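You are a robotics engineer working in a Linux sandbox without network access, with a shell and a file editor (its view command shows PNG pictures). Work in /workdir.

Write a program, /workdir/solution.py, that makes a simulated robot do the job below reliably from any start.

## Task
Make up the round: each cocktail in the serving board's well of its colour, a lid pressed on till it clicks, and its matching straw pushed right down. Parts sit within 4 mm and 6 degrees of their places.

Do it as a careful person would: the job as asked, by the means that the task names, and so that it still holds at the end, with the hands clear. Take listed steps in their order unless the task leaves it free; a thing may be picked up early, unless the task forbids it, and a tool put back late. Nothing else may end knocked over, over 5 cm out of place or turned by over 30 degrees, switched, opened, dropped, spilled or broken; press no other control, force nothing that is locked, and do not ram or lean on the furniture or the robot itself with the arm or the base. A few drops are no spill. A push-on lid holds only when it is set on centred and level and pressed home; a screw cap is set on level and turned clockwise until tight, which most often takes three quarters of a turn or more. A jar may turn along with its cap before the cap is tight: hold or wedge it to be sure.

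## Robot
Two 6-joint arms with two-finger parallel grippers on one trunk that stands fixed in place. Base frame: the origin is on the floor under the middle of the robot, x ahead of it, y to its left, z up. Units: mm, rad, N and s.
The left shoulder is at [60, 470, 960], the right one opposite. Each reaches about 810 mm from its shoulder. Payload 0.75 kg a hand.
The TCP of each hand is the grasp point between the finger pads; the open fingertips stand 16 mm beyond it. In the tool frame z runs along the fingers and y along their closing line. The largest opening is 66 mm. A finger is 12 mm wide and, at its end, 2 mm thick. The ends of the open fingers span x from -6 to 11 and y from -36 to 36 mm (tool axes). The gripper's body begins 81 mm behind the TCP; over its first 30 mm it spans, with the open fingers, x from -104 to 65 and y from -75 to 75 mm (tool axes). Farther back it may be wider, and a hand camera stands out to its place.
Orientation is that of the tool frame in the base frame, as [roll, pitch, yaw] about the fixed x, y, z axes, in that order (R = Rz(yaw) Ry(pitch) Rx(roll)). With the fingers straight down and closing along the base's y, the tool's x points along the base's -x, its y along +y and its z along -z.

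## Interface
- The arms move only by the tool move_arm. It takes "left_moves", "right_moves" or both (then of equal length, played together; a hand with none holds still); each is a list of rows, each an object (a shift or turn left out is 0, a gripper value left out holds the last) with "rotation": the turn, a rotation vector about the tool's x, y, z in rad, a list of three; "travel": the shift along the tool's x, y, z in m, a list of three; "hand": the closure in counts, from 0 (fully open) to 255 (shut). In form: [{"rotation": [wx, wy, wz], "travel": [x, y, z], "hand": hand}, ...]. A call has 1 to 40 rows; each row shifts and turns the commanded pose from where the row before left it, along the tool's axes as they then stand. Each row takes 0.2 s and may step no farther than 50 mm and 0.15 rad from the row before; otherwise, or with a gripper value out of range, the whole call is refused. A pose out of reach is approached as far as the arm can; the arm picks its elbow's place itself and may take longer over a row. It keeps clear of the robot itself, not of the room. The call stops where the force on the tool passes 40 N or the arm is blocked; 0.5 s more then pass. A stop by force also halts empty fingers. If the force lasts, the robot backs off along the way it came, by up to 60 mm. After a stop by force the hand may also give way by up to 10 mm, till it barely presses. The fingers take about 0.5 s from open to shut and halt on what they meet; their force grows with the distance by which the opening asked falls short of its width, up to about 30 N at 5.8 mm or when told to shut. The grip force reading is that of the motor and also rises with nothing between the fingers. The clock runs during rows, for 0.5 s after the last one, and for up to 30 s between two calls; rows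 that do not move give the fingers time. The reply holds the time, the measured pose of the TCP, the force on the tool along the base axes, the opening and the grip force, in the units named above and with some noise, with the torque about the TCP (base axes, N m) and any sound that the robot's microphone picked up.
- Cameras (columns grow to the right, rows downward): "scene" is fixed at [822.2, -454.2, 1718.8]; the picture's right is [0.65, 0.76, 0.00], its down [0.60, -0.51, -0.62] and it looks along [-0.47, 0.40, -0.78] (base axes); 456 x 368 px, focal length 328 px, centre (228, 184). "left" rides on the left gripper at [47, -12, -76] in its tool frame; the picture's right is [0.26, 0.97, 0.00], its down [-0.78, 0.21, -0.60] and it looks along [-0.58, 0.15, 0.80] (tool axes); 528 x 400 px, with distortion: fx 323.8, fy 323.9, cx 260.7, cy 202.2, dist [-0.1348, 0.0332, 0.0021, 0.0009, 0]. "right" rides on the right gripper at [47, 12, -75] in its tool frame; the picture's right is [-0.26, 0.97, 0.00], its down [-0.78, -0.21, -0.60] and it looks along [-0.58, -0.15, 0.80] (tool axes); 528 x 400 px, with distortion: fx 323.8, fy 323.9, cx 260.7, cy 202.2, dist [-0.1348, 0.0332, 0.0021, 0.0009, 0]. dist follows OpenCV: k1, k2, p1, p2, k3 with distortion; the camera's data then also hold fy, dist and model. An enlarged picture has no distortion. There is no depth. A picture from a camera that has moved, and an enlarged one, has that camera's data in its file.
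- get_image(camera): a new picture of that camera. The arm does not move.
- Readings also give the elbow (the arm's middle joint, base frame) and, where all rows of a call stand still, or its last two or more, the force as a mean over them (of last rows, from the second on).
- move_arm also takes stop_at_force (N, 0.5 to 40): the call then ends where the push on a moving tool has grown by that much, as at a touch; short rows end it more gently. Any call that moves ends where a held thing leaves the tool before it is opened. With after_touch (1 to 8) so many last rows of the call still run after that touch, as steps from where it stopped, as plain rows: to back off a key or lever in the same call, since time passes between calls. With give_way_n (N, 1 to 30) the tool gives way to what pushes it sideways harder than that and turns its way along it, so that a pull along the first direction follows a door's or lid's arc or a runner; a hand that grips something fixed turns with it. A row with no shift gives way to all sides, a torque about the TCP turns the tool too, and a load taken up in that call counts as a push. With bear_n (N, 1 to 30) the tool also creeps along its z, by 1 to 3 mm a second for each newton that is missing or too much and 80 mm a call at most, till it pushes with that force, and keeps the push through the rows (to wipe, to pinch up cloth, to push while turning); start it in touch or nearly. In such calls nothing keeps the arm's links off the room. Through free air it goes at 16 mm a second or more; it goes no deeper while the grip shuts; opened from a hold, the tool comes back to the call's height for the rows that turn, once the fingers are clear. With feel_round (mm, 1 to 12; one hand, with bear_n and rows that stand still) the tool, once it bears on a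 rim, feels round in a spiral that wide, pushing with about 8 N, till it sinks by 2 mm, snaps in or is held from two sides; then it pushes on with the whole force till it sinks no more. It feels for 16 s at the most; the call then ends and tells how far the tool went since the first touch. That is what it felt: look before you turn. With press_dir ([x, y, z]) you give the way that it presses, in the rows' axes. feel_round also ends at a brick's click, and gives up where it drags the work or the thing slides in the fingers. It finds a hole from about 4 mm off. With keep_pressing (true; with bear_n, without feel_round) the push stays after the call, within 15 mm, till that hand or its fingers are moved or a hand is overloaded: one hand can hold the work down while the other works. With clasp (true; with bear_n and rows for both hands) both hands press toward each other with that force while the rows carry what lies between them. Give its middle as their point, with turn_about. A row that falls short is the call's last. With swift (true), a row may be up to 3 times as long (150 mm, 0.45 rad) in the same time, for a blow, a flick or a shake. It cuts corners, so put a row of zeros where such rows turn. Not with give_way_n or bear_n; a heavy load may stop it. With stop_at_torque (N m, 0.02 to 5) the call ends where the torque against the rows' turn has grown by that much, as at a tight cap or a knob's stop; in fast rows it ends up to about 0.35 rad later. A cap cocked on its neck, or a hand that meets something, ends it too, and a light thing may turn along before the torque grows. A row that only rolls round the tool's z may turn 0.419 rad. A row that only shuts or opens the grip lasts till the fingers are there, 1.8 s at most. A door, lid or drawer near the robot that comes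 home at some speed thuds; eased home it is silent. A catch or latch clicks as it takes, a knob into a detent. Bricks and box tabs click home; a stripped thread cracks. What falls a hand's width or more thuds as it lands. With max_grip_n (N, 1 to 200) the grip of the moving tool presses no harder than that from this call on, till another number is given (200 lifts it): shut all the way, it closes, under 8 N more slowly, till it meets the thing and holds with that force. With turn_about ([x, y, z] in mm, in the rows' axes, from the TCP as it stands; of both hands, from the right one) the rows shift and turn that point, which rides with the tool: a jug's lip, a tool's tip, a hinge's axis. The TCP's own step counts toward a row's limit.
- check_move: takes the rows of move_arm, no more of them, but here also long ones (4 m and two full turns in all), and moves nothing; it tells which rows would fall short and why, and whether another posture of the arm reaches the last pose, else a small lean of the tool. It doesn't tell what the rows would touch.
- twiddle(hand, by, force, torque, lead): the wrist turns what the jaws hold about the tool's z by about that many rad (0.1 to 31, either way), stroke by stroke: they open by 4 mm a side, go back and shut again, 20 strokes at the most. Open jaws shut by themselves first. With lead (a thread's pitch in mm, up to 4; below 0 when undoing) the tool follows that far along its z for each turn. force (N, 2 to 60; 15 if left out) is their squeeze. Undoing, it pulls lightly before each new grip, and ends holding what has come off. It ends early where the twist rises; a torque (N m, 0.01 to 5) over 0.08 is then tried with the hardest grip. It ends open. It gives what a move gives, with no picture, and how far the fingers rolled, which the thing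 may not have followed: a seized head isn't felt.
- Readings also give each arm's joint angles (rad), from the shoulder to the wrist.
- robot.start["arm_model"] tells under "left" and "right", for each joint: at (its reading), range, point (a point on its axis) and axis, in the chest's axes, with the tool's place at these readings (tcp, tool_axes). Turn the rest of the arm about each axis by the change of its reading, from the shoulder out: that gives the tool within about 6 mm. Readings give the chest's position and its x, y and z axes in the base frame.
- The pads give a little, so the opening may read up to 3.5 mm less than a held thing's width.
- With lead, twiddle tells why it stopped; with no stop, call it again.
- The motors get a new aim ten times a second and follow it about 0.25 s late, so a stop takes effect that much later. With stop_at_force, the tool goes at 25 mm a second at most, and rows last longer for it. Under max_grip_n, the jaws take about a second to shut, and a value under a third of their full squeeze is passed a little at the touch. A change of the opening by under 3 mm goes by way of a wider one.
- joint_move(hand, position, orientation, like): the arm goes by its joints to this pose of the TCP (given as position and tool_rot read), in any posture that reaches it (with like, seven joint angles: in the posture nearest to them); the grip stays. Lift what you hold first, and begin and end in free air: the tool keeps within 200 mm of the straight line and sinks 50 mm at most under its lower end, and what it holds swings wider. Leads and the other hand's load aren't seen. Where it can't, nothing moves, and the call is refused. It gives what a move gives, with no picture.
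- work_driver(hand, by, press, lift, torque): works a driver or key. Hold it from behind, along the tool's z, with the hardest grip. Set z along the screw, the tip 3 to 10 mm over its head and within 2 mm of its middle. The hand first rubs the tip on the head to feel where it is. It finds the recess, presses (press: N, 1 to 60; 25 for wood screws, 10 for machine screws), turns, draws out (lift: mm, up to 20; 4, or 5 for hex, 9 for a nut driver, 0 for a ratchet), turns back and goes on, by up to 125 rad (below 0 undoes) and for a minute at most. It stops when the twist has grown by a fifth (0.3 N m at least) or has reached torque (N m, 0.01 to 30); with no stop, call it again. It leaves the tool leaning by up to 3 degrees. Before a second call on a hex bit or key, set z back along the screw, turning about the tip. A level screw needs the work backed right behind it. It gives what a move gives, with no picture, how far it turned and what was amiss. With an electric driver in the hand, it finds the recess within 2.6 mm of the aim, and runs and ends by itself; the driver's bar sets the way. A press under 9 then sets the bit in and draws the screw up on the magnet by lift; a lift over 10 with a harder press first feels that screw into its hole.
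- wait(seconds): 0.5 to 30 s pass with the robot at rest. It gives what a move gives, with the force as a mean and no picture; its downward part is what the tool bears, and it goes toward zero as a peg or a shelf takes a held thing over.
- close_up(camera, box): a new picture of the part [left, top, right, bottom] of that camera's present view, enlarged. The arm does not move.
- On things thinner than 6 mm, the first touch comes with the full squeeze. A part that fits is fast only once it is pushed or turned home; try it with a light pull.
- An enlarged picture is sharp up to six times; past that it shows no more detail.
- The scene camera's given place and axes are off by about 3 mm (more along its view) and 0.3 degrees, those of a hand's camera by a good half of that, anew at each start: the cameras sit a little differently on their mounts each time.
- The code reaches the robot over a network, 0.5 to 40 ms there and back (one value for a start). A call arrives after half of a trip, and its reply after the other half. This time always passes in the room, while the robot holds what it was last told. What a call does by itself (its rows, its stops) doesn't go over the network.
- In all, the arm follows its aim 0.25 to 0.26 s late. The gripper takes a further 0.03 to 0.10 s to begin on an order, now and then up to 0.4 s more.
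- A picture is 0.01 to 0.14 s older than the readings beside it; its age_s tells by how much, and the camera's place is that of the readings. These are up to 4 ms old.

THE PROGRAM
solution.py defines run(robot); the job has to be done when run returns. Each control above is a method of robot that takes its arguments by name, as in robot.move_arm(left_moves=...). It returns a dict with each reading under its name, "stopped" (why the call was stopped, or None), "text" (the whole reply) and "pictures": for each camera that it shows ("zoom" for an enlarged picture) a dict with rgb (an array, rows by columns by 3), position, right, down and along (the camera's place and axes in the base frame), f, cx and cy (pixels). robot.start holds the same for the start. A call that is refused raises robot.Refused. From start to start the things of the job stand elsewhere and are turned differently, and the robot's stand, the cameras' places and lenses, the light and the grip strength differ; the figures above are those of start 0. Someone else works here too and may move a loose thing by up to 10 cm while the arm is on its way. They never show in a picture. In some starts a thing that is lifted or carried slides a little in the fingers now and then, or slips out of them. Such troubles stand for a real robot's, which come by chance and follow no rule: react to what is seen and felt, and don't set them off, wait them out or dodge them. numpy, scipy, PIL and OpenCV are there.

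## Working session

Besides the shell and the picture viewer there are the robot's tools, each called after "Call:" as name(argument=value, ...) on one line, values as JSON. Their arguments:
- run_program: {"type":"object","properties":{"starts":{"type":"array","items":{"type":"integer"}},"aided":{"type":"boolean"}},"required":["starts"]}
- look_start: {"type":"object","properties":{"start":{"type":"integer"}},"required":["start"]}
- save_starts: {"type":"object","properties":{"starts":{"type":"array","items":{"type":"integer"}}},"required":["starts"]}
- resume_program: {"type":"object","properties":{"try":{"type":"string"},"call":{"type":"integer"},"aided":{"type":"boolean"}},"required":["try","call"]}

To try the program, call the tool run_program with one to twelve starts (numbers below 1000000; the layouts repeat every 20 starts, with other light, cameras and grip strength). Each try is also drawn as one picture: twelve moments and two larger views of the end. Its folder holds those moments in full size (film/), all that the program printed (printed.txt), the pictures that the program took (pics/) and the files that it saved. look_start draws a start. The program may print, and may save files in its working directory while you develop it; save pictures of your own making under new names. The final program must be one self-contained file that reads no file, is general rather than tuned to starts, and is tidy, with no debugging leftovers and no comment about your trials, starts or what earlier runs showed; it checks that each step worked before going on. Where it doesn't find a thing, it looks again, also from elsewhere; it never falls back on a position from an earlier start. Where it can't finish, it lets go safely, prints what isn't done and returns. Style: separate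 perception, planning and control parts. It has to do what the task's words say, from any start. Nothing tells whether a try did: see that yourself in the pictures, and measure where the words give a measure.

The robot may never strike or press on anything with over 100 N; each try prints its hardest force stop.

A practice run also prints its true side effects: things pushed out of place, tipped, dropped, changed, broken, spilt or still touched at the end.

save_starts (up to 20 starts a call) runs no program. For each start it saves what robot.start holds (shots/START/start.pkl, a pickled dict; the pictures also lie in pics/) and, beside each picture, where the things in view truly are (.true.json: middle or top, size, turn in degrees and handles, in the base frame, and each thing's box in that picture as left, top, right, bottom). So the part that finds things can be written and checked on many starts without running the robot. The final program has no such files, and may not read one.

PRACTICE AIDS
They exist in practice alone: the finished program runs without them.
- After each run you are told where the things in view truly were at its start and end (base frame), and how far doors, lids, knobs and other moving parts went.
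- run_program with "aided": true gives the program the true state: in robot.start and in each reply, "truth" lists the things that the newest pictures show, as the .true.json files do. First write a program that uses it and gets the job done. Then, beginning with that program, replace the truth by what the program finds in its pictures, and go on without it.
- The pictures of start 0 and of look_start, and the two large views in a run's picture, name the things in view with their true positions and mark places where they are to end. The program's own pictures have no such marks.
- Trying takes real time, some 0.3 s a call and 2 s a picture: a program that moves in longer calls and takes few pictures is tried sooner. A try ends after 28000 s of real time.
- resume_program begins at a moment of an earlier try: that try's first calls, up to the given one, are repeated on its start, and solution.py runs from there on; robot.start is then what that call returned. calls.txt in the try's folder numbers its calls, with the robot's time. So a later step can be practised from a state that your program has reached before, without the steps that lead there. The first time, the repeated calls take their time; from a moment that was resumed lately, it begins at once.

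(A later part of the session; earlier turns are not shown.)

```bash
cd /workdir; cat src/f_plan.py
```

```text
# ======================================================================================
# Planning: grips, ways and places to watch from
# ======================================================================================

PAD_MIDDLE = 3.0
STANDOFF, LIFT = 55.0, 45.0
TABLE_ALLOWANCE = 9.0
# Other things may reach this high among those of the job, and higher from some way outside their area.
CLUTTER_TOP = TABLE_Z + 100
OUTSKIRTS, OUTSKIRTS_TOP = 100.0, TABLE_Z + 185
RELAY_COST, HANDOVER_COST = 4.0, 8.0


@dataclass(frozen=True)
class Hold:
    """How a kind of thing is held."""

    height: float   # of the pinch, above the thing's foot
    depth: float    # of the pinch, along the fingers from the TCP
    opening: float  # of the fingers before and after the pinch
    width: float    # of the thing at the pinch
    tilts: range    # of the hand, in degrees
    best_tilt: float

    @property
    def pinch(self):
        return np.array([PAD_MIDDLE, 0, self.depth])

    def is_empty(self, gap):
        return gap < 0.3 * self.width

    def tool(self, pose, azimuth, tilt):
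        """The tool pose that pinches a thing of this pose."""
        axes = rotation(turn_between(UP, pose.axis)) @ hand_axes(azimuth, tilt)
        return Pose(pose.apply(UP * self.height) - axes @ self.pinch, axes)


HOLDS = {
    Cup: Hold(52.0, 2.0, 66.0, 55.0, range(10, 56, 5), 25),
    Lid: Hold(20.0, 9.0, 40.0, 2 * SPOUT_RADIUS, range(5, 51, 5), 20),
    Straw: Hold(STRAW_LENGTH - 12, 6.0, 26.0, 2 * STRAW_RADIUS, range(15, 81, 5), 35),
}


def holds_for(thing):
    hold = HOLDS[type(thing)]
    if isinstance(thing.carrier, Hand):
        return [replace(hold, height=height) for height in (90.0, 75.0, 60.0, 45.0)]
    if thing.pose.lies:
        return [replace(hold, height=height, depth=11.0, tilts=range(55, 91, 5), best_tilt=70)
                for height in (122.0, 95.0, 70.0)]
    return [hold]


@dataclass
class Place:
    """Where a thing's foot is to go, in its carrier's frame."""

    carrier: Mount
    spot: np.ndarray
    depth: float = 0.0        # how far the thing sinks in on its way there
    least_pinch: float = 0.0  # the lowest grip on the thing that leaves room for the fingers there

    @property
    def pose(self):
        if self.carrier is None:
            return Pose(self.spot)
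        return Pose(self.carrier.pose.apply(self.spot), rotation(turn_between(UP, self.carrier.pose.axis)))

    @property
    def entry(self):
        """The height above the place at which a thing is lined up."""
        return self.depth + 8

    @property
    def in_air(self):
        return self.carrier is None and self.spot[2] > CLUTTER_TOP

    def short_by(self, hold):
        """How far above the place a thing has to be let go."""
        return max(self.least_pinch - hold.height, 0.0)

    def miss(self, thing):
        """How far a thing is beside the place, where it enters it, and how far above it."""
        above = self.pose.local(thing.pose.pos)[2]
        return norm(self.pose.local(thing.pose.apply(UP * max(self.depth - above, 0)))[:2]), above

    def guides(self, thing):
        aside, above = self.miss(thing)
        return aside < 3.5 and -4 < above < self.depth - 2 and thing.pose.lean < 6 * DEG

    def holds(self, thing):
        return self.guides(thing) and self.miss(thing)[1] < 2.5


def well_place(board, colour):
    return Place(board, board.well(colour), BOARD_SIZE[2] - WELL_FLOOR)


def lid_place(cup):
    return Place(cup, UP * LID_HOME, CUP_HEIGHT - LID_HOME)


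def straw_place(lid):
    depth = LID_HOME + LID_HEIGHT - STRAW_HOME
    return Place(lid, UP * (STRAW_HOME - LID_HOME), depth, depth + 18)


@dataclass
class Errand:
    """One hand takes a thing to a place: to its goal, or to a station on the way there."""

    cost: float
    hand: Hand = None
    thing: Thing = None
    hold: Hold = None
    take: Pose = None   # the tool's pose at the pick
    leave: Pose = None  # and at the place
    place: Place = None
    goal: Place = None
    origin: Pose = None  # where the thing may be put back

    def tool_over(self, height):
        """The tool pose that has the held thing in line with its place, at a height over it."""
        thing, place = self.thing.pose, self.place.pose
        axes = rotation(turn_between(thing.axis, place.axis)) @ thing.rot
        return Pose(place.apply(UP * height), axes) @ self.thing.seat.inverse()


def cheapest(errands):
    return min(errands, key=lambda errand: errand.cost, default=Errand(math.inf))


def backed_off(pose, distance=STANDOFF):
    return pose.moved(-distance * pose.axis)


def shortfall(value, least, enough):
    """A cost that is nil for a value that is enough, 4 at the least value, and infinite below it."""
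    return math.inf if value < least else 4 * (max(enough - value, 0) / (enough - least)) ** 2


def awkwardness(hand, pose):
    """The cost of a tool pose near the end of the arm's reach, or with a nearly straight wrist."""
    joints, limits = hand.linkage.joints(pose), hand.linkage.limits
    return (shortfall(hand.linkage.spare_reach(pose), 12, 45) + shortfall(joints[4] / DEG, 13, 30)
            + shortfall(np.minimum(joints - limits[:, 0], limits[:, 1] - joints).min() / DEG, 6, 15))


def distance_between(balls, others):
    return float((cdist(balls[:, :3], others[:, :3]) - balls[:, 3:] - others[:, 3]).min())


def share_in_sight(points, eye, balls):
    return 1 - balls_hide(np.array(points, float), eye, balls).mean()


class Planner:
    def __init__(self, world):
        self.world, self.hands = world, world.cameras.hands
        self.scene_eye = world.cameras.whole["scene"].camera.pos
        self.tried = Counter()

    def other(self, hand):
        return self.hands[SIDES[hand.side == SIDES[0]]]

    def nearest_hand(self, thing):
        return min(self.hands.values(), key=lambda hand: norm(hand.linkage.base.pos - thing.pose.pos))

    def clearance(self, balls, *ignore):
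        """The least distance from some balls to the table, the things and the outskirts of their area."""
        (x, y, z, radii), low, high = balls.T, self.world.low, self.world.high
        inside = np.min([high[0] - x, high[1] - y, y - low[1]], 0)
        gaps = [z - TABLE_Z + TABLE_ALLOWANCE, np.max([inside + OUTSKIRTS, z - OUTSKIRTS_TOP, low[0] - x - 40], 0)]
        gaps += [thing.distance(balls[:, :3]) for thing in self.world.things if not any(map(thing.rides_on, ignore))]
        return float((np.min(gaps, 0) - radii).min())

    # ---------------------------------------------------------------- grips

    def stance(self, hand, thing, pose, tool_at, lift, hold):
        """The best azimuth for a hand that holds a thing at a pose, is lifted, and backs off open."""
        straight = bearing(pose.pos - hand.linkage.base.pos)
        azimuths = [bearing(pose.axis)] if pose.lies else straight + np.array(sorted(range(-70, 71, 10), key=abs)) * DEG
        opened, shut = hand_balls(hold.opening), hand_balls(hold.width)
        giver = thing.carrier.balls if thing.carrier is self.other(hand) and pose.pos[2] > CLUTTER_TOP else None
        options = [(math.inf, None)]
        for azimuth in azimuths:
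            tool = tool_at(azimuth)
            poses = [tool, backed_off(tool), tool.moved(UP * lift)]
            cost = max(awkwardness(hand, p) for p in poses) + 3 * (1 - math.cos(azimuth_of(tool) - straight))
            if cost < min(options, key=first)[0]:
                swept = [placed_balls(opened, backed_off(tool, STANDOFF * share)) for share in (0, 0.2, 0.5, 1)]
                swept += [placed_balls(shut, tool.moved(UP * lift * share)) for share in (0, 0.5, 1)]
                room = self.clearance(np.vstack(swept), thing)
                if giver is not None:
                    room = min(room, distance_between(hand.arm_balls(tool, hold.opening), giver) - 10)
                options.append((cost + shortfall(room, 3, 16), tool))
        return min(options, key=first)

    def errand(self, hand, thing, place):
        """The best grip with which one hand can take a thing to a place; grips that failed cost more."""
        lift = 0.0 if isinstance(thing.carrier, Hand) or place.guides(thing) else LIFT
        best = Errand(math.inf)
        for hold in holds_for(thing):
            short_by = place.short_by(hold)
            stops = (place.pose.moved(UP * short_by), place.entry - short_by), (thing.pose, lift)
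            for tilt in sorted(hold.tilts, key=lambda t: abs(t - hold.best_tilt)):
                cost = ((tilt - hold.best_tilt) / 18) ** 2 + short_by / 25 + self.tried[hand, thing, tilt // 10]
                tools = []
                for pose, rise in stops:
                    if cost < best.cost:
                        extra, tool = self.stance(hand, thing, pose, lambda a: hold.tool(pose, a, tilt * DEG),
                                                  rise, hold)
                        cost, tools = cost + extra, [tool] + tools
                if cost < best.cost:
                    best = Errand(cost, hand, thing, hold, *tools, place, place, thing.pose)
        return best

    def discourage(self, errand):
        tilt = round(180 - (errand.origin.inverse() @ errand.take).lean / DEG)
        self.tried[errand.hand, errand.thing, tilt // 10] += 1

    def stations(self, thing, in_air=False):
        """Free places just before the board, where one hand can leave a thing for the other."""
        board = self.world.board.pose
        before = -math.copysign(BOARD_SIZE[1] / 2 + LID_RADIUS + 12, board.rot[0, 1])
        if in_air:
            return [Place(None, board.apply([x, before / 2, 165])) for x in range(-120, 121, 60)]
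        spots = board.apply([(x, before, 0) for x in range(-150, 151, 60)]) * [1, 1, 0] + UP * TABLE_Z
        others = [other for other in self.world.things if other is not thing]
        return [Place(None, spot) for spot in spots if spot[0] > self.world.low[0] - 15
                and min(other.distance([spot + UP * LID_SKIRT])[0] for other in others) > LID_RADIUS + 10]

    def bring(self, thing, goal):
        """The errand that takes a thing to its goal, or to a station from which the other hand goes on."""
        best = cheapest(self.errand(hand, thing, goal) for hand in self.hands.values())
        hand = self.nearest_hand(thing)
        for station in self.stations(thing, isinstance(thing, Straw)):
            toll = HANDOVER_COST if station.in_air else RELAY_COST
            leg = self.errand(hand, thing, station) if best.cost > toll else best
            if leg.cost + toll < best.cost:
                seat, thing.pose = thing.seat, station.pose
                onward = self.errand(self.other(hand), thing, goal)
                thing.seat = seat
                best = cheapest([best, replace(leg, cost=leg.cost + toll + onward.cost, goal=goal)])
        return best

    def urgency(self, errand):
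        """Things that change sides come first, and far places before those that would be in their way."""
        last = errand.hand if errand.place is errand.goal else self.other(errand.hand)
        return last is not self.nearest_hand(errand.thing), norm(errand.goal.pose.pos - last.linkage.base.pos)

    def delivery(self, errand):
        """The pose for a held thing at its place, turned about its axis as suits the hand; or None."""
        place, grasp = errand.place, errand.thing.seat.inverse()
        short_by = place.short_by(errand.hold)
        pose = place.pose.moved(UP * short_by)
        _, tool = self.stance(errand.hand, errand.thing, pose,
                              lambda a: pose @ Pose((0, 0, 0), rotation(UP * (a - azimuth_of(grasp)))) @ grasp,
                              place.entry - short_by, errand.hold)
        return tool and tool @ errand.thing.seat

    # ---------------------------------------------------------------- ways

    def route(self, hand, goal):
        """Legs that lead to a goal: up, across over everything, and down."""
        held = [thing for thing in self.world.things if thing.carrier is hand]
        balls = np.vstack([hand_balls(hand.gap)] + [placed_balls(thing.balls, thing.seat) for thing in held])
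        other, ends = self.other(hand).balls, (hand.pose, goal)
        lows = [(placed_balls(balls, end)[:, 2] - balls[:, 3]).min() for end in ends]
        apart = min(35, *(distance_between(hand.arm_balls(end, hand.gap), other) for end in ends))
        upright = any(isinstance(thing, Cup) for thing in held)
        options = []
        for rise, bend in itertools.product(range(0, 151, 15), (0, 70, 140) if upright else (0, None, 70, 140)):
            start, end = (self.within_reach(hand, end.moved(UP * max(CLUTTER_TOP + rise - low, 0)))
                          for end, low in zip(ends, lows))
            way = self.way(hand, start, end, bend)
            swept = np.vstack([placed_balls(balls, pose) for pose in way])
            joints = np.array([hand.linkage.joints(pose) for pose in way]) / DEG
            flaw = min(self.clearance(swept, *self.hands.values()) - 18,
                       (swept[:, 2] - swept[:, 3]).min() - CLUTTER_TOP + 12,
                       min(distance_between(hand.arm_balls(pose, hand.gap), other) for pose in way[::2]) - apart + 5,
                       3 * (min(map(hand.linkage.spare_reach, way)) - 8), 3 * (joints[:, 4].min() - 12),
                       3 * (170 - np.abs(joints).max()), 60 - np.abs(np.diff(joints, axis=0)).max(), 0)
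            options.append((flaw, [start, way, goal]))
            if flaw == 0:
                break
        return max(options, key=first)[1]

    @staticmethod
    def way(hand, start, end, bend):
        """Poses on a line that is bent toward the shoulder; with no bend given, a swing of the joints."""
        shares = np.linspace(0, 1, 8 + int(norm(end.pos - start.pos) / 20))
        if bend is None:
            here, there = hand.linkage.joints(start), hand.linkage.joints(end)
            return [hand.linkage.tool(here + share * (there - here)) for share in shares]
        inward = unit(flat(2 * hand.linkage.base.pos - start.pos - end.pos))
        return [start.toward(end, share).moved(inward * bend * math.sin(math.pi * share)) for share in shares]

    @staticmethod
    def within_reach(hand, pose):
        inward = unit(flat(hand.linkage.base.pos - pose.pos))
        for _ in range(100):
            if hand.linkage.spare_reach(pose) < 12:
                pose = pose.moved(2 * inward)
        return pose

    # ---------------------------------------------------------------- places to wait and to watch from

    def rest(self, hand):
        """A drawn-back tool pose that leaves the table in the scene camera's sight."""
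        shoulder = hand.linkage.base.pos
        inward = -math.copysign(1, shoulder[1])
        table = spots(range(250, 601, 50), range(-560, 561, 40), [TABLE_Z + 20])
        options = []
        for swing, distance in itertools.product(range(-30, 71, 20), (200, 270)):
            spot = flat(shoulder) + distance * heading(inward * swing * DEG) + UP * (TABLE_Z + 250)
            tool = Pose(spot, hand_axes(bearing([420, 0.3 * shoulder[1], 0] - spot), 15 * DEG))
            seen = share_in_sight(table, self.scene_eye, hand.arm_balls(tool, FULL_GAP) + [0, 0, 0, 15])
            options.append((awkwardness(hand, tool) + ((swing - 20) / 60) ** 2 - 60 * seen, tool))
        return min(options, key=first)[1]

    def lookouts(self, hand):
        """Tool poses from which a hand's camera sees its half of the table, part by part."""
        shoulder = hand.linkage.base.pos
        inward = -math.copysign(1, shoulder[1])
        tools = [Pose(flat(shoulder) + distance * heading(inward * swing * DEG) + UP * (TABLE_Z + 260),
                      hand_axes(inward * turn * DEG, 0.0))
                 for swing, distance, turn in ((0, 220, 0), (45, 300, 10), (65, 450, 20), (15, 380, 60))]
        return [tool for tool in tools
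                if distance_between(hand.arm_balls(tool, FULL_GAP), self.other(hand).balls) > 35]

    def post(self, errand):
        """Where the idle hand waits: clear of the working arm, with its camera on the errand's place."""
        worker, hand = errand.hand, self.other(errand.hand)
        over = [pose.moved(UP * 110) for pose in (errand.take, errand.leave)]
        stops = [worker.pose, errand.take, errand.leave, backed_off(errand.take), backed_off(errand.leave)]
        stops += [over[0].toward(over[1], share) for share in np.linspace(0, 1, 6)]
        swept = np.vstack([worker.arm_balls(pose, FULL_GAP) for pose in stops])
        at_place = worker.arm_balls(errand.leave.moved(UP * errand.place.entry), errand.hold.width)
        target = errand.place.pose.apply(UP * errand.place.entry)
        scenery = target + np.array(spots((-30, 0, 30), (-30, 0, 30), (-20, 20)))
        lens, glance = self.world.cameras.whole[hand.side].offset.pos, 30 * DEG

        def cost(tool):
            eye, balls = tool.apply(lens), hand.arm_balls(tool, FULL_GAP)
            sight = unit(eye - target)
            askew = norm(turn_between(-sight, tool.rot @ [-math.sin(glance), 0, math.cos(glance)]))
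            return (awkwardness(hand, tool) + shortfall(distance_between(balls, swept), 25, 60)
                    + shortfall(self.clearance(balls, *self.hands.values()), 25, 60)
                    + shortfall(tool.pos[2] - CLUTTER_TOP, 20, 50) + shortfall(-askew / DEG, -22, -8)
                    - 20 * share_in_sight(scenery, self.scene_eye, balls + [0, 0, 0, 15])
                    - 6 * share_in_sight(scenery, eye, at_place)
                    + 3 * max(sight @ unit(self.scene_eye - target), 0) ** 4
                    + ((math.asin(sight[2]) / DEG - 33) / 15) ** 2 + abs(norm(eye - target) - 330) / 100)

        options = [(cost(hand.pose) - 1.5, hand.pose), (1e3, self.rest(hand))]
        outward = math.copysign(1, hand.linkage.base.pos[1])
        for swing, rise, distance in itertools.product(range(70, 161, 15), (24, 33, 42), (330, 400, 480, 560)):
            sight = heading(outward * swing * DEG) * math.cos(rise * DEG) + UP * math.sin(rise * DEG)
            axes = hand_axes(bearing(-sight), (90 - rise) * DEG - glance)
            tool = Pose(target + distance * sight - axes @ lens, axes)
            options.append((cost(tool), tool))
        return min(options, key=first)[1]
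```

```bash
cd /workdir; cat src/g_control.py src/h_job.py
```

```text
# ======================================================================================
# Control: moving soft arms exactly
# ======================================================================================


class Trouble(Exception):
    """A step that did not work."""


class Arm:
    """Drives one arm. All goals are true poses; the joints' sag and friction are made up for."""

    # For each joint: how far it hangs behind its aim, how far the aim must lead before it
    # moves (the shoulder's at full stretch), and how far it gives for each N mm.
    SAG = np.array([0.0, 0.0, 12.0, 0.0, -24.0, 0.0]) * 1e-3
    PLAY = np.array([2.2, 18.0, 5.0, 3.0, 4.3, 2.5]) * 1e-3
    GIVE = np.array([23.0, 3.8, 3.0, 40.0, 16.0, 40.0]) * 1e-6

    def __init__(self, robot, hands, side):
        self.robot, self.hands, self.side = robot, hands, side
        self.hand = hands[side]
        self.linkage = self.hand.linkage
        self.lead = np.zeros(6)
        self.push = 0.0
        self.closure = 0
        self.sounds = ""

    def __str__(self):
        return self.side + " arm"

    def play(self, joints):
        stretch = (math.sin(joints[1]) + math.sin(joints[1] + joints[2])) / 2
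        return self.PLAY * [1, max(stretch, 0.3), 1, 1, 1, 1]

    def aim(self, joints, lead, push=0.0):
        """The command that holds the joints at these angles and pushes down with that force."""
        play = self.play(joints)
        strain = self.GIVE * -push * self.linkage.jacobian(joints)[2]
        return self.linkage.tool(joints + self.SAG + play * (lead - [0, 1, 0, 0, 0, 0]) + strain)

    def send(self, aims):
        """Plays the commands that follow the first one."""
        rows = []
        for here, there in zip(aims, aims[1:]):
            step = here.step_to(there)
            parts = math.ceil(max(norm(step[:3]) / 48, norm(step[3:]) / 0.14, 1e-9))
            for part in range(parts):
                axes = here.toward(there, part / parts).rot
                rows.append({"travel": (step[:3] @ axes / parts / 1000).tolist(),
                             "rotation": (step[3:] @ axes / parts).tolist(), "hand": self.closure})
        for index in range(0, len(rows), 40):
            try:
                reply = self.robot.move_arm(**{self.side + "_moves": rows[index:index + 40]})
            except self.robot.Refused as refusal:
                raise Trouble(f"a move of the {self} was refused: {refusal}") from refusal
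            for hand in self.hands.values():
                hand.note(reply)
            self.sounds += str(reply.get("heard", ""))
            if reply["stopped"] or "out of reach" in reply["text"]:
                self.push = 0.0
                raise Trouble(f"the {self} was stopped: {reply['stopped'] or 'out of reach'}")

    def move(self, *legs, pace=32.0):
        """Follows legs (a pose, or a list of poses), easing in and out of each."""
        stops = [self.hand.read]
        joints = self.linkage.joints(stops[0])
        aims = [self.aim(joints, self.lead, self.push)]
        for leg in legs:
            stops = stops[-1:] + [self.hand.reading_at(pose) for pose in (leg if isinstance(leg, list) else [leg])]
            times = np.cumsum([0] + [self.rows_for(a, b, pace) for a, b in zip(stops, stops[1:])])
            count = math.ceil(1.5 * max(times[-1], 0.7))
            for share in np.arange(1, count + 1) / count:
                at = np.interp(share ** 2 * (3 - 2 * share) * times[-1], times, np.arange(len(times)))
                index = min(int(at), len(stops) - 2)
                last, joints = joints, self.linkage.joints(stops[index].toward(stops[index + 1], at - index))
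                self.lead = np.clip(self.lead + (joints - last) / 0.0006, -1, 1)
                aims.append(self.aim(joints, self.lead, self.push))
        self.send(aims)

    def rows_for(self, here, there, pace):
        step, swing = here.step_to(there), self.linkage.joints(there) - self.linkage.joints(here)
        return max(norm(step[:3]) / pace, norm(step[3:]) / 0.1, np.abs(swing).max() / 0.2, 1e-6)

    def settle(self, goal, level=0.8, height=1.5, turn=0.8 * DEG, tries=5):
        """Creeps up to a nearby goal until the tool is within the given bounds of it."""
        for _ in range(tries):
            miss = self.hand.pose.step_to(goal)
            good = np.array([norm(miss[:2]) < level, abs(miss[2]) < height, norm(miss[3:]) < turn])
            if good.all():
                return True
            miss *= np.repeat([1, not good[1], not good[2]], [2, 1, 3]) * (1.0 if norm(miss[:3]) > 4 else 0.75)
            self.move(self.hand.pose.moved(miss[:3], miss[3:]))
        return False

    def press(self, force):
        """Brings the downward push to a force, in such a way that nothing is pushed sideways."""
        joints = self.linkage.joints(self.hand.read)
        pushes = np.linspace(self.push, force, 2 + int(abs(force - self.push) / 2.5))
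        self.push = force
        self.send([self.aim(joints, self.lead, push) for push in [*pushes, force, force]])

    def open_to(self, gap):
        """Sets the fingers to an opening; 0 grips what lies between them."""
        closure = round(255 * (1 - gap / FULL_GAP))
        if closure != self.closure:
            self.closure = closure
            self.send([self.hand.read] * 3)


# ======================================================================================
# The job
# ======================================================================================


class Job:
    PATIENCE = 16  # fresh looks at the table
    TRIES = 6      # setbacks with one thing; at every third it is put back

    def __init__(self, robot):
        self.hands = {side: Hand(robot.start, side) for side in SIDES}
        self.arms = {hand: Arm(robot, self.hands, side) for side, hand in self.hands.items()}
        self.cameras = Cameras(robot, self.hands)
        self.world = World(self.cameras)
        self.planner = Planner(self.world)
        self.sighted = set()
        self.clicked = set()  # the cups on which a lid has clicked home
        self.in_hand = {}
        self.setbacks = Counter()

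    # ---------------------------------------------------------------- state of the round

    def seated(self, colour):
        cup, board = self.world.cups[colour], self.world.board
        return cup in self.world.things and cup.carrier is board and well_place(board, colour).holds(cup)

    def lid_on(self, colour):
        """The lid that has clicked onto a colour's cup, if any."""
        cup = self.world.cups[colour]
        return next((lid for lid in self.world.lids if lid.carrier is cup and cup in self.clicked), None)

    def straw_in(self, colour):
        straw, lid = self.world.straws[colour], self.lid_on(colour)
        return bool(lid) and straw.carrier is lid and straw_place(lid).holds(straw)

    def undone(self):
        steps = (("cocktail is not in its well", self.seated), ("cocktail has no lid pressed on", self.lid_on),
                 ("straw is not pushed down", self.straw_in))
        return [f"the {colour} {text}" for text, done in steps for colour in COLOURS if not done(colour)]

    def wanted(self):
        """Step by step, what is left to do: pairs of the things that would serve and their place."""
        world = self.world
        if world.board in world.missing:
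            return
        yield [([world.cups[c]], well_place(world.board, c)) for c in COLOURS if not self.seated(c)]
        loose = [lid for lid in world.lids if lid not in map(self.lid_on, COLOURS)]
        yield [([lid for lid in loose if lid.carrier is world.cups[c]] or loose, lid_place(world.cups[c]))
               for c in COLOURS if self.seated(c) and not self.lid_on(c)]
        yield [([world.straws[c]], straw_place(self.lid_on(c))) for c in COLOURS
               if self.lid_on(c) and not self.straw_in(c)]

    def next_errand(self):
        """An errand of the earliest step that is still open, or None."""
        usable = [thing for thing in self.world.things if self.setbacks[thing] < self.TRIES]
        for step in self.wanted() if len(self.sighted) == 2 else ():
            errands = [cheapest(self.planner.bring(thing, place) for thing in things if thing in usable)
                       for things, place in step]
            errands = [errand for errand in errands if errand.cost < math.inf]
            if errands:
                return max(errands, key=self.planner.urgency)
        return None

    # ---------------------------------------------------------------- looking

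    def travel(self, hand, goal):
        if norm(hand.pose.step_to(goal) * [1, 1, 1, 200, 200, 200]) > 20:
            self.arms[hand].move(*self.planner.route(hand, goal), pace=22 if hand in self.in_hand else 32)

    def make_way(self, errand):
        """Sends the idle hand to where it is out of the way and can watch."""
        idle = self.planner.other(errand.hand)
        self.travel(idle, self.planner.post(errand))
        self.arms[idle].open_to(FULL_GAP)

    def hand_view(self, hand):
        """A picture from a hand, or None as long as it is not known where that hand truly is."""
        view = self.cameras.take(hand.side)
        if hand in self.sighted or self.world.sight_hand(view):
            self.sighted.add(hand)
            return view
        return None

    def survey(self, thorough):
        """Finds the things from the scene camera; the hands' cameras help if it misses any, or to be thorough."""
        free = [hand for hand in self.hands.values() if hand not in self.in_hand]
        for hand in sorted(free, key=lambda hand: abs(hand.pose.pos[1])):
            self.travel(hand, self.planner.rest(hand))
            self.arms[hand].open_to(FULL_GAP)
        views = self.cameras.tiles()
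        self.world.survey(views)
        if len(self.sighted) < 2:
            self.world.reconcile(views + [view for view in map(self.hand_view, free) if view])
        else:
            self.world.look(views)
        for hand in free:
            for pose in self.planner.lookouts(hand):
                if thorough or self.world.missing or hand not in self.sighted:
                    self.travel(hand, pose)
                    view = self.hand_view(hand)
                    if view and self.world.look([view]):
                        self.world.survey([view])
            self.travel(hand, self.planner.rest(hand))

    def watch(self, thing, place, support=None):
        """Measures a thing and its place from all three cameras."""
        ends = np.array([place.pose.apply(UP * place.depth), thing.pose.pos, thing.pose.apply(UP * thing.height)])
        centre, radius = (ends.min(0) + ends.max(0)) / 2, norm(np.ptp(ends, axis=0)) / 2 + 45
        views = [self.cameras.enlarge("scene", centre, radius)]
        views += [self.cameras.enlarge(side, centre, radius) if norm(hand.pose.pos - centre) > 170
                  else self.cameras.take(side) for side, hand in self.hands.items()]
        if not self.world.look(views, thing, support):
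            raise Trouble(f"the {thing} or its place is not where it should be")

    def find_again(self, thing, hand, with_neighbours):
        """Measures a thing from the hand that is about to grip it."""
        views = [self.cameras.take(hand.side)]
        if not self.world.look(views, thing):
            if not self.world.is_held(thing):
                self.world.refute(thing)
            raise Trouble(f"the {thing} is not where it was")
        for other in self.world.moved_neighbours(thing, views) if with_neighbours else ():
            self.world.lose(other)
            raise Trouble(f"the {other} next to the {thing} is not where it was")

    # ---------------------------------------------------------------- handling

    def pick(self, errand):
        hand, thing, hold, arm = errand.hand, errand.thing, errand.hold, self.arms[errand.hand]
        grasp, giver = thing.pose.inverse() @ errand.take, self.arms.get(thing.carrier)
        arm.open_to(hold.opening)
        self.travel(hand, backed_off(errand.take))
        for distance, level, height in ((STANDOFF, 1.5, 3.0), (0.0, 1.0, 2.0)):
            self.find_again(thing, hand, with_neighbours=distance > 0)
            arm.settle(backed_off(thing.pose @ grasp, distance), level, height, 1.5 * DEG)
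            if distance:
                arm.move(thing.pose @ grasp, pace=14)
        arm.open_to(0)
        if not hold.width - 5 < hand.gap < hold.width + 4:
            raise Trouble(f"the {thing} was not gripped")
        thing.put(thing.pose, hand, HELD)
        self.in_hand[hand] = errand
        if giver:
            del self.in_hand[giver.hand]
            giver.open_to(hold.opening)
            giver.move(self.planner.within_reach(giver.hand, backed_off(giver.hand.pose, 1.5 * STANDOFF)), pace=14)
        elif not errand.place.guides(thing):
            arm.move(hand.pose.moved(UP * LIFT), pace=14)

    def check_grip(self, errand):
        """Makes sure that the thing is still held, and notes where along it the pinch now is."""
        if errand.hold.is_empty(errand.hand.gap):
            raise Trouble(f"the {errand.thing} slipped out of the fingers")
        errand.hold = replace(errand.hold, height=errand.thing.seat.local(errand.hold.pinch)[2])

    def carry(self, errand):
        """Takes the held thing to high over its place, upright."""
        hand, thing, place = errand.hand, errand.thing, errand.place
        pose = self.planner.delivery(errand)
        if pose is None:
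            raise Trouble(f"the {self.arms[hand]} cannot bring the {thing} to its place")
        over = Pose(place.pose.apply(UP * (place.entry + 5)), pose.rot) @ thing.seat.inverse()
        self.arms[hand].move(*self.planner.route(hand, over)[:-1], pace=22)

    def line_up(self, errand):
        """Brings the held thing right over its place, however it has shifted between the fingers."""
        thing, place, arm = errand.thing, errand.place, self.arms[errand.hand]
        self.carry(errand)
        for _ in range(6):
            self.check_grip(errand)
            self.watch(thing, place, place.carrier)
            aside, above = place.miss(thing)
            askew = norm(thing.pose.axis - place.pose.axis)
            if place.in_air or (aside < 3 and above < place.entry + 8 and askew < 2 * DEG):
                return
            if askew > 6 * DEG:
                self.check_grip(errand)
                self.carry(errand)
            else:
                heights = np.clip(above, place.entry, place.entry + 20), place.entry + 3
                arm.move(*map(errand.tool_over, heights), pace=14)
                arm.settle(errand.tool_over(place.entry + 2), 1.5, 3.0, 1.2 * DEG)
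        raise Trouble(f"the {thing} could not be lined up")

    def enter(self, errand):
        """Feeds the lined-up thing into its place in short steps; tells whether it went in."""
        hand, thing, place = errand.hand, errand.thing, errand.place
        held_up = 0.0
        for leeway in np.linspace(0.8, 2.4, 18):
            aside, above = place.miss(thing)
            if above < max(place.depth - 4, 4) or held_up > 7:
                break
            height = place.depth + 3.5 if aside > leeway and 0 < above - place.depth < 5 else above - 3
            shift = (place.pose.apply(UP * height) - thing.pose.pos) * [0.6, 0.6, 1]
            turn = 0.3 * turn_between(thing.pose.axis, place.pose.axis)
            self.arms[hand].move(hand.pose.moved(shift, turn, thing.pose.pos), pace=3)
            held_up = max(held_up + place.miss(thing)[1] - height, 0)
        if place.depth < 10:
            return place.miss(thing)[1] < place.depth + 4
        self.watch(thing, place, place.carrier)
        return place.guides(thing)

    def is_home(self, errand):
        if isinstance(errand.place.carrier, Cup):
            return "snap" in self.arms[errand.hand].sounds
        aside, above = errand.place.miss(errand.thing)
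        return aside < 5 and above < errand.place.short_by(errand.hold) + 3.5

    def sink(self, errand):
        """Lowers a thing that has entered its place and presses it home; tells whether it got there."""
        thing, place, arm = errand.thing, errand.place, self.arms[errand.hand]
        self.check_grip(errand)
        short_by = place.short_by(errand.hold)
        for height in (place.depth - 25, short_by + 2):
            if short_by + 2 <= height < place.miss(thing)[1] - 2:
                arm.move(errand.tool_over(height), pace=9)
                if place.miss(thing)[1] > height + 6:
                    return False
        if short_by:
            return True
        click = isinstance(place.carrier, Cup)
        for force in (2.0, 4.0, 6.0, 9.0) + (13.0, 18.0) * click:
            aside = flat(errand.tool_over(0).pos - errand.hand.pose.pos)
            if click and norm(aside) > 1.2 and not self.is_home(errand):
                arm.move(errand.hand.pose.moved(0.8 * aside))
            arm.press(force)
            if self.is_home(errand) and (click or place.miss(thing)[1] < 1.2) and (force > 2 or not place.carrier):
                break
        home = self.is_home(errand)
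        arm.press(0.0)
        return home

    def withdraw(self, errand):
        """Lifts a held thing straight up if it is in or at its place."""
        aside, above = errand.place.miss(errand.thing)
        if aside < 30 and above < errand.place.entry:
            self.arms[errand.hand].move(errand.hand.pose.moved(UP * (errand.place.entry + 8 - above)), pace=9)

    def release(self, errand, pose, carrier):
        """Lets go of a thing, which comes to rest at a pose on a carrier, and backs off."""
        arm = self.arms[errand.hand]
        errand.thing.put(pose, carrier, SEATED if carrier else STANDING)
        del self.in_hand[errand.hand]
        arm.open_to(errand.hold.opening)
        arm.move(backed_off(errand.hand.pose), pace=14)

    def leave_at_place(self, errand):
        thing, place = errand.thing, errand.place
        if isinstance(place.carrier, Cup):
            self.clicked.add(place.carrier)
        off = np.clip(flat(place.pose.local(thing.pose.pos)), -1, 1)
        self.release(errand, place.pose @ Pose(off), place.carrier)

    def deliver(self, errand):
        thing, place, arm = errand.thing, errand.place, self.arms[errand.hand]
        for _ in range(3):
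            arm.sounds = ""
            if not place.guides(thing):
                self.line_up(errand)
            if (place.guides(thing) or self.enter(errand)) and self.sink(errand):
                self.check_grip(errand)
                self.leave_at_place(errand)
                self.watch(thing, place)
                if place is errand.goal and not place.holds(thing):
                    raise Trouble(f"the {thing} did not come to rest in its place")
                return
            self.withdraw(errand)
        raise Trouble(f"the {thing} does not go home")

    def carry_out(self, errand):
        """Does an errand, and the other hand's part after it if it ends at a station."""
        thing, giving = errand.thing, isinstance(errand.thing.carrier, Hand)
        try:
            if errand.hand not in self.in_hand:
                if not giving:
                    self.make_way(errand)
                self.pick(errand)
            if giving:
                self.make_way(errand)
            if errand.place.in_air:
                self.line_up(errand)
            else:
                self.deliver(errand)
            onward = errand.place is not errand.goal and self.planner.errand(
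                self.planner.other(errand.hand), thing, errand.goal)
            if onward and onward.cost == math.inf:
                raise Trouble(f"the {thing} cannot be taken over")
        except Trouble:
            self.setbacks[thing] += 1
            self.planner.discourage(errand)
            raise
        if onward:
            self.carry_out(onward)

    def put_back(self, errand):
        """Frees a hand: sets its thing down where it came from, or else on the table."""
        hand, thing, arm = errand.hand, errand.thing, self.arms[errand.hand]
        origin = errand.origin
        if origin.pos[2] > CLUTTER_TOP:
            spot = min(self.planner.stations(thing) or [errand.goal], key=lambda s: norm(s.pose.pos - origin.pos))
            origin = Pose(spot.pose.pos, origin.rot)
        tool = origin @ thing.seat.inverse()
        self.travel(hand, tool.moved(UP * LIFT))
        arm.settle(tool.moved(UP * LIFT))
        arm.move(tool, pace=9)
        arm.settle(tool, 2.0, 1.5, tries=2)
        self.release(errand, origin, None)
        self.world.lose(thing)

    # ---------------------------------------------------------------- the whole

    def regroup(self):
        """After a trouble: takes stock of what the hands hold, and gets them clear of the things."""
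        for hand, arm in self.arms.items():
            arm.press(0.0)
            errand = self.in_hand.get(hand)
            if errand and errand.hold.is_empty(hand.gap):
                del self.in_hand[hand]
                self.world.lose(errand.thing)
            elif errand and not errand.place.in_air and self.is_home(errand):
                self.leave_at_place(errand)
            elif errand:
                self.withdraw(errand)
            if hand not in self.in_hand and self.planner.clearance(hand.balls) < 20:
                arm.open_to(max(hand.gap, min(hand.gap + 15, FULL_GAP) if arm.closure == 255 else 0))
                arm.move(backed_off(hand.pose), pace=14)

    def work(self):
        """Does all that can be done from what is known; tells whether there was anything."""
        busy = bool(self.in_hand)
        for errand in list(self.in_hand.values()):
            if self.setbacks[errand.thing] % 3 == 0:
                self.put_back(errand)
                return True
            self.carry_out(errand)
        while errand := self.next_errand():
            self.carry_out(errand)
            busy = True
        return busy

    def make_round(self):
        """Works until a fresh look finds the round made up, or two in a row find nothing that can be done."""
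        idle = 0
        for _ in range(self.PATIENCE):
            try:
                self.regroup()
                self.survey(thorough=idle > 0)
                idle = 0 if self.work() else idle + 1
                if idle > bool(self.undone()):
                    return
            except Trouble as trouble:
                print("Trouble:", trouble)

    def let_go(self):
        for hand, arm in self.arms.items():
            try:
                if hand in self.in_hand:
                    self.put_back(self.in_hand[hand])
                self.travel(hand, self.planner.rest(hand))
            except Trouble as trouble:
                print("Trouble:", trouble)


def run(robot):
    job = Job(robot)
    job.make_round()
    job.let_go()
    for line in job.undone():
        print("Not done:", line)
```

```bash
cd /workdir; cat dev/mk.sh dev/mkf.sh dev/fault.py dev/debug.py dev/sum.sh dev/resume.py; ls runs/021_start17 | head -50; ls runs/021_start17 | wc -l
```

```text
#!/bin/bash
cd /workdir; dev/build.sh; cat dev/sol.py dev/debug.py > solution.py; cd /tmp; python -c "import sys;sys.path.insert(0,'/workdir');import solution"; date
#!/bin/bash
# mkf.sh "['Cup','Lid','Straw']" ncolours seed
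/workdir/dev/mk.sh; sed "s/__KINDS__/$1/; s/__COLOURS__/$2/; s/__SEED__/${3:-0}/" /workdir/dev/fault.py >> /workdir/solution.py

# ---- fault injection (development only)
_F={'todo':None,'armed':None}
FAULT_KINDS=__KINDS__; FAULT_COLOURS=__COLOURS__
_w0=Job.wanted
def _wanted(j):
    for step in _w0(j):
        yield [(t,p) for t,p in step if (t[0].colour if t and t[0].colour else p.carrier.colour) in _F['colours']]
Job.wanted=_wanted
_u0=Job.undone
Job.undone=lambda j:[l for l in _u0(j) if l.split()[1] in _F['colours']]
def _arm(j,e):
    k=type(e.thing).__name__
    if k in _F['todo'] and e.place is e.goal or k in _F['todo'] and _F['rng'].random()<.5:
        _F['todo'].remove(k);_F['armed']=(e,_F['rng'].random() if _F['rng'].random()<.6 else 0.0)
_before(Job,'carry',_arm)
_ga=_Robot.__getattr__
def _getattr(s,name):
    g=_ga(s,name)
    if _F['todo'] is None:
        _F['rng']=np.random.default_rng(int(abs(s.start['left_position'][0])*10+abs(s.start['right_position'][1])*100)+__SEED__)
        _F['todo']=list(FAULT_KINDS);_F['colours']=[str(c) for c in _F['rng'].permutation(COLOURS)[:FAULT_COLOURS]]
    if name!='move_arm' or not _F['armed']: return g
    def h(**k):
        (e,share),(key,rows),_F['armed']=_F['armed'],*k.items(),None
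        n=int(share*len(rows));still=lambda c:dict(travel=[0,0,0],rotation=[0,0,0],hand=c)
        if n:g(**{key:rows[:n]})
        gap=e.hold.width+10
        r=g(**{key:[still(round(255*max(1-gap/66,0)))]*3+[still(255)]*4})
        _log('FAULT dropped',e.thing,'share %.2f'%share,'at',r[e.hand.side+'_position'],'gap',r[e.hand.side+'_finger_gap'])
        return dict(r,stopped='the held thing left the tool')
    return h
_Robot.__getattr__=_getattr


# ---- development hooks (not part of the final program)
import time as _t, pickle as _p
np.set_printoptions(precision=1,suppress=True,linewidth=200)
_S={'n':0,'truth':None,'clock':0,'log':open('log.txt','w'),'pics':0}
def _log(*a): print(f"{_S['clock']:6.1f}",*a,file=_S['log'],flush=True)
def _draw(fit,view):
    im=view.rgb.copy()
    for s in fit.sights([view]):
        m,c=s.measure(3)
        for p,a,b in zip(s.pixels,m,c):
            cv2.circle(im,tuple(int(v*16) for v in p-8/16),12,(0,255,0) if abs(a)<1.5 and b>.3 else (255,0,255),-1,cv2.LINE_AA,4)
    return im
def _save(fit,views):
    H=max(v.rgb.shape[0] for v in views)
    im=np.hstack([np.pad(_draw(fit,v),((0,H-v.rgb.shape[0]),(0,0),(0,0))) for v in views])
    cv2.imwrite(f"f{_S['n']:03}.jpg",im[...,::-1],[1,88]);_S['n']+=1
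def _tr(t):
    c=t.pose.apply(UP*t.height/2);o=f"{t} {c} ln{t.pose.lean/DEG:.1f}"
    key={Cup:f'{t.colour} cocktail',Lid:'cup lid',Straw:f'{t.colour} straw',Board:'serving board',Stand:'straw stand'}[type(t)]
    x=[x for x in _S['truth'] or [] if x['name']==key]
    if x:x=min(x,key=lambda x:norm(c-x['centre']));o+=f" T{x['centre']-c}/{x['tilt']}"
    return o
def _wrap(cls,name,after):
    f=getattr(cls,name)
    def g(self,*a,**k):
        r=f(self,*a,**k);after(self,r,*a,**k);return r
    setattr(cls,name,g)
def _before(cls,name,before):
    f=getattr(cls,name)
    def g(self,*a,**k):
        before(self,*a,**k);return f(self,*a,**k)
    setattr(cls,name,g)
def _look(w,r,views,thing=None,support=None):
    f=w.fit(views);m=[(str(t),*f.match([t])) for t in w.things if t not in(thing,support)]
    _log(f" look f{_S['n']}",'ok' if r else 'FAILED',*[_tr(t)+' m'+','.join('%.2f/%d'%f.match([t],[v]) for v in views) for t in (thing,support) if t],*['[%s %.2f/%d]'%x for x in m if x[1]<.4 and x[2]>=40]);_save(f,views)
_wrap(World,'look',_look)
_wrap(World,'slide',lambda w,r,s,v:r and _log('  slide',r))
def _survey(w,r,views,**k):
    f=w.fit(views);_log(f" survey f{_S['n']} missing",[str(t) for t in w.missing],' '.join('%.2f'%f.match([t])[0] for t in w.things));_save(f,views)
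_wrap(World,'survey',_survey);_wrap(World,'reconcile',_survey)
_wrap(World,'sight_hand',lambda w,r,v:(_log(f" sight f{_S['n']}",r,v.mount.side,v.mount.read.step_to(v.mount.pose)*[1,1,1,57,57,57],'%.2f/%d'%w.fit([v]).match()),_save(w.fit([v]),[v])))
_before(Job,'pick',lambda j,e:_log('PICK',e.hand.side,e.thing,f'cost {e.cost:.1f} tilt {180-e.take.lean/DEG:.0f} az {azimuth_of(e.take)/DEG:.0f} h {e.hold.height}','to',e.place.carrier,e.place.pose.pos,e.place is e.goal))
_before(Job,'enter',lambda j,e:_log('  enter from',e.place.pose.local(e.thing.pose.pos),'gap',e.hand.gap,'pinch %.1f'%e.hold.height))
_wrap(Job,'enter',lambda j,r,e:_log('  entered',r,e.place.pose.local(e.thing.pose.pos)))
_ts=World.try_seats
def _try(w,t,f,seats):
    a=t.seat;m=f.match([t])[0];_ts(w,t,f,seats);_log('  try_seats',len(seats),t,'%.2f -> %.2f'%(m,f.match([t])[0]),(a.inverse()@t.seat).pos,a.step_to(t.seat)[3:]/DEG)
World.try_seats=_try
_wrap(Job,'sink',lambda j,r,e:_log('  sunk',r,e.place.pose.local(e.thing.pose.pos),j.arms[e.hand].sounds))
_wrap(Job,'deliver',lambda j,r,e:_log('  placed',e.place.pose.local(e.thing.pose.pos),'holds',e.place.holds(e.thing)))
_before(Job,'put_back',lambda j,e:_log('PUT BACK',e.thing))
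_wrap(Job,'regroup',lambda j,r:_log('REGROUP',[str(e.thing) for e in j.in_hand.values()]))
def _pr(a,r,f):
    e=_S['job'].in_hand.get(a.hand)
    if e:_log(f'   press {f}',e.place.pose.local(e.thing.pose.pos),np.array(_S['last'].get(a.side+'_mean force',0)))
_wrap(Arm,'press',_pr)
_before(Job,'make_round',lambda j:_S.update(job=j))
_ti=Trouble.__init__
def _tinit(self,*a): Exception.__init__(self,*a);_log('TROUBLE',*a)
Trouble.__init__=_tinit
def _mv(a,r,*x,**k):
    e=_S['job'].in_hand.get(a.hand)
    if e and _S.get('sinking'):_log('   moved',e.place.pose.local(e.thing.pose.pos),np.array(_S['last'].get(a.side+'_ft_force',0)))
_wrap(Arm,'move',_mv)
_before(Job,'enter',lambda *a:_S.update(sinking=1));_wrap(Job,'enter',lambda j,r,e:_S.update(sinking=r));_wrap(Job,'sink',lambda *a:_S.update(sinking=0))
_wrap(World,'seek',lambda w,r,t,*a:_S['clock']>30 and _log('  seek',_tr(t),'on',t.carrier,'MISSING' if t in w.missing else ''))
class _Pk(_p.Pickler):
    def persistent_id(s,o):
        if isinstance(o,type) and globals().get(o.__name__) is o and o.__module__==__name__: return o.__name__
        if isinstance(o,_Robot): return '_robot'
class _Up(_p.Unpickler):
    def persistent_load(s,k): return _S['robot'] if k=='_robot' else globals()[k]
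def _ckpt(j,*a):
    for v in j.cameras.whole.values(): v.rgb=v.lab=v.screen=None;v._slopes={};v._tints={}
    with open(f"ck{_S['calls']:03}.pkl",'wb') as f:_Pk(f).dump(j)
_before(Job,'carry_out',_ckpt);_before(Job,'regroup',lambda j:_S['calls'] and _ckpt(j))
_S['calls']=0
class _Robot:
    def __init__(s,r): s.r=r;s.start=r.start;s.Refused=r.Refused
    def __getattr__(s,name):
        def g(**k):
            _S['calls']+=1;r=getattr(s.r,name)(**k)
            if r.get('truth') and r.get('pictures'):_S['truth']=r['truth']
            _S['clock']=r.get('clock',_S['clock']);_S['pics']+=bool(r.get('pictures'))
            x=[l for l in r['text'].split('\n') if l.strip() and not l.startswith(('clock','left_','right_','chest')) and 'joints allow' not in l] if name=='move_arm' else []
            if name=='move_arm':_S['last']=r
            if x:_log('   TEXT',x)
            return r
        return g
_run=run
def run(robot):
    t=_t.time();c=_t.process_time();R=_S['robot']=_Robot(robot)
    try:
        if robot.start.get('clock',0)>1: exec(open('/workdir/dev/resume.py').read(),globals())
        else:_run(R)
    finally:_log(f"END real {_t.time()-t:.0f} cpu {_t.process_time()-c:.0f} pics {_S['pics']}")
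#!/bin/bash
for d in /workdir/runs/$1_start*; do echo "== $(basename $d) $(tail -1 $d/log.txt)"; grep -E "TROUBLE|FAULT|FAILED|sunk False|entered False|try_seats|slide|seek|PUT BACK|missing \['" $d/log.txt | cut -c1-170 | head -${2:-12}; done
import glob as _g
_R=_S['robot']; _clk=_R.start['clock']
_CK={126.5:'017_start19/ck075.pkl',166.2:'017_start12/ck107.pkl'}
_k=min(_CK,key=lambda k:abs(k-_clk))
_job=_Up(open('/workdir/runs/'+_CK[_k],'rb')).load(); _S['job']=_job; _S['clock']=_clk
def _spy(a,r,*x,**k):
    e=_job.in_hand.get(a.hand)
    if e and _S.get('sinking'):
        _R.get_image(camera='scene')
        b=[x for x in _S['truth'] if x['name']=='serving board'][0]
        _log('      spy',_tr(e.thing),'board',_tr(_job.world.board), a.linkage.joints(a.hand.read)*1000)
_wrap(Arm,'move',_spy);_wrap(Arm,'press',_spy)
try:
    _job.carry_out(_job.next_errand())
except Trouble as _e: print(_e)
calls.txt
ck010.pkl
ck020.pkl
ck047.pkl
ck084.pkl
ck098.pkl
ck125.pkl
ck160.pkl
ck172.pkl
ck199.pkl
ck213.pkl
ck242.pkl
ck256.pkl
ck285.pkl
ck298.pkl
ck327.pkl
ck340.pkl
ck369.pkl
ck378.pkl
ck406.pkl
f000.jpg
f001.jpg
f002.jpg
f003.jpg
f004.jpg
f005.jpg
f006.jpg
f007.jpg
f008.jpg
f009.jpg
f010.jpg
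f011.jpg
f012.jpg
f013.jpg
f014.jpg
f015.jpg
f016.jpg
f017.jpg
f018.jpg
f019.jpg
f020.jpg
f021.jpg
f022.jpg
f023.jpg
f024.jpg
f025.jpg
f026.jpg
f027.jpg
f028.jpg
f029.jpg
219
```

```bash
cd /workdir; grep -nE "PICK|TROUBLE|TEXT|FAULT|seek .*straw" runs/021_start17/log.txt | cut -c1-230 | tail -40; grep -n "f9[4-7]" runs/021_start17/log.txt | cut -c1-200
```

```text
423: 808.2    TEXT ['stops so far: 4, the hardest at 48 N']
428: 815.7    TEXT ['stops so far: 4, the hardest at 48 N']
433: 820.5    TEXT ['stops so far: 4, the hardest at 48 N']
434: 826.8    TEXT ['stops so far: 4, the hardest at 48 N']
435: 826.8 PICK left yellow straw cost 8.8 tilt 9 az 42 h 95.0 to lid [390.7 -48.3 859.7] True
436: 827.9    TEXT ['stops so far: 4, the hardest at 48 N']
437: 835.4    TEXT ['stops so far: 4, the hardest at 48 N']
439: 837.4    TEXT ['stops so far: 4, the hardest at 48 N']
441: 838.5    TEXT ['stops so far: 4, the hardest at 48 N']
442: 839.5    TEXT ['stops so far: 4, the hardest at 48 N']
443: 840.7    TEXT ['stops so far: 5, the hardest at 48 N', 'stopped in row 2 (left hand): the force on the tool passed its limit at 43 N (the readings are from after the stop); the commanded pose is now the measured one']
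444: 840.7 TROUBLE the left arm was stopped: stopped in row 2 (left hand): the force on the tool passed its limit at 43 N (the readings are from after the stop); the commanded pose is now the measured one
445: 841.9    TEXT ['stops so far: 5, the hardest at 48 N']
446: 843.6    TEXT ['stops so far: 5, the hardest at 48 N']
447: 844.8    TEXT ['stops so far: 5, the hardest at 48 N']
449: 852.1    TEXT ['stops so far: 5, the hardest at 48 N']
450: 853.2    TEXT ['stops so far: 5, the hardest at 48 N']
451: 856.8    TEXT ['stops so far: 5, the hardest at 48 N']
456: 868.4    TEXT ['stops so far: 5, the hardest at 48 N']
461: 873.7    TEXT ['stops so far: 5, the hardest at 48 N']
466: 879.4    TEXT ['stops so far: 5, the hardest at 48 N']
471: 886.3    TEXT ['stops so far: 5, the hardest at 48 N']
476: 891.2    TEXT ['stops so far: 5, the hardest at 48 N']
477: 896.0    TEXT ['stops so far: 5, the hardest at 48 N']
482: 900.9    TEXT ['stops so far: 5, the hardest at 48 N']
487: 905.9    TEXT ['stops so far: 5, the hardest at 48 N']
492: 912.7    TEXT ['stops so far: 5, the hardest at 48 N']
497: 917.6    TEXT ['stops so far: 5, the hardest at 48 N']
498: 918.8    TEXT ['stops so far: 5, the hardest at 48 N']
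499: 919.9    TEXT ['stops so far: 5, the hardest at 48 N']
505: 929.6    TEXT ['stops so far: 5, the hardest at 48 N']
510: 934.6    TEXT ['stops so far: 5, the hardest at 48 N']
515: 940.1    TEXT ['stops so far: 5, the hardest at 48 N']
520: 947.2    TEXT ['stops so far: 5, the hardest at 48 N']
525: 952.0    TEXT ['stops so far: 5, the hardest at 48 N']
526: 956.8    TEXT ['stops so far: 5, the hardest at 48 N']
531: 962.2    TEXT ['stops so far: 5, the hardest at 48 N']
536: 967.6    TEXT ['stops so far: 5, the hardest at 48 N']
541: 974.3    TEXT ['stops so far: 5, the hardest at 48 N']
546: 979.2    TEXT ['stops so far: 5, the hardest at 48 N']
224: 515.7  survey f94 missing ['lid', 'teal cup'] 0.81 0.00 1.00 0.00 0.00 0.00 0.00 0.00 0.00 0.00 0.00 0.00
230: 534.3  look f95 ok yellow straw [264.9  54.  852.9] ln89.7 T[-3.9  2.   1.1]/90 m1.00/50
234: 538.3  look f96 ok yellow straw [265.1  54.1 852.8] ln89.8 T[-4.1  1.9  1.2]/90 m0.86/51
252: 561.8  survey f97 missing ['lid', 'teal cup'] 0.78 0.79 0.94 0.90 0.30 0.84 0.82 0.83 0.98 0.88 0.10 1.00
```

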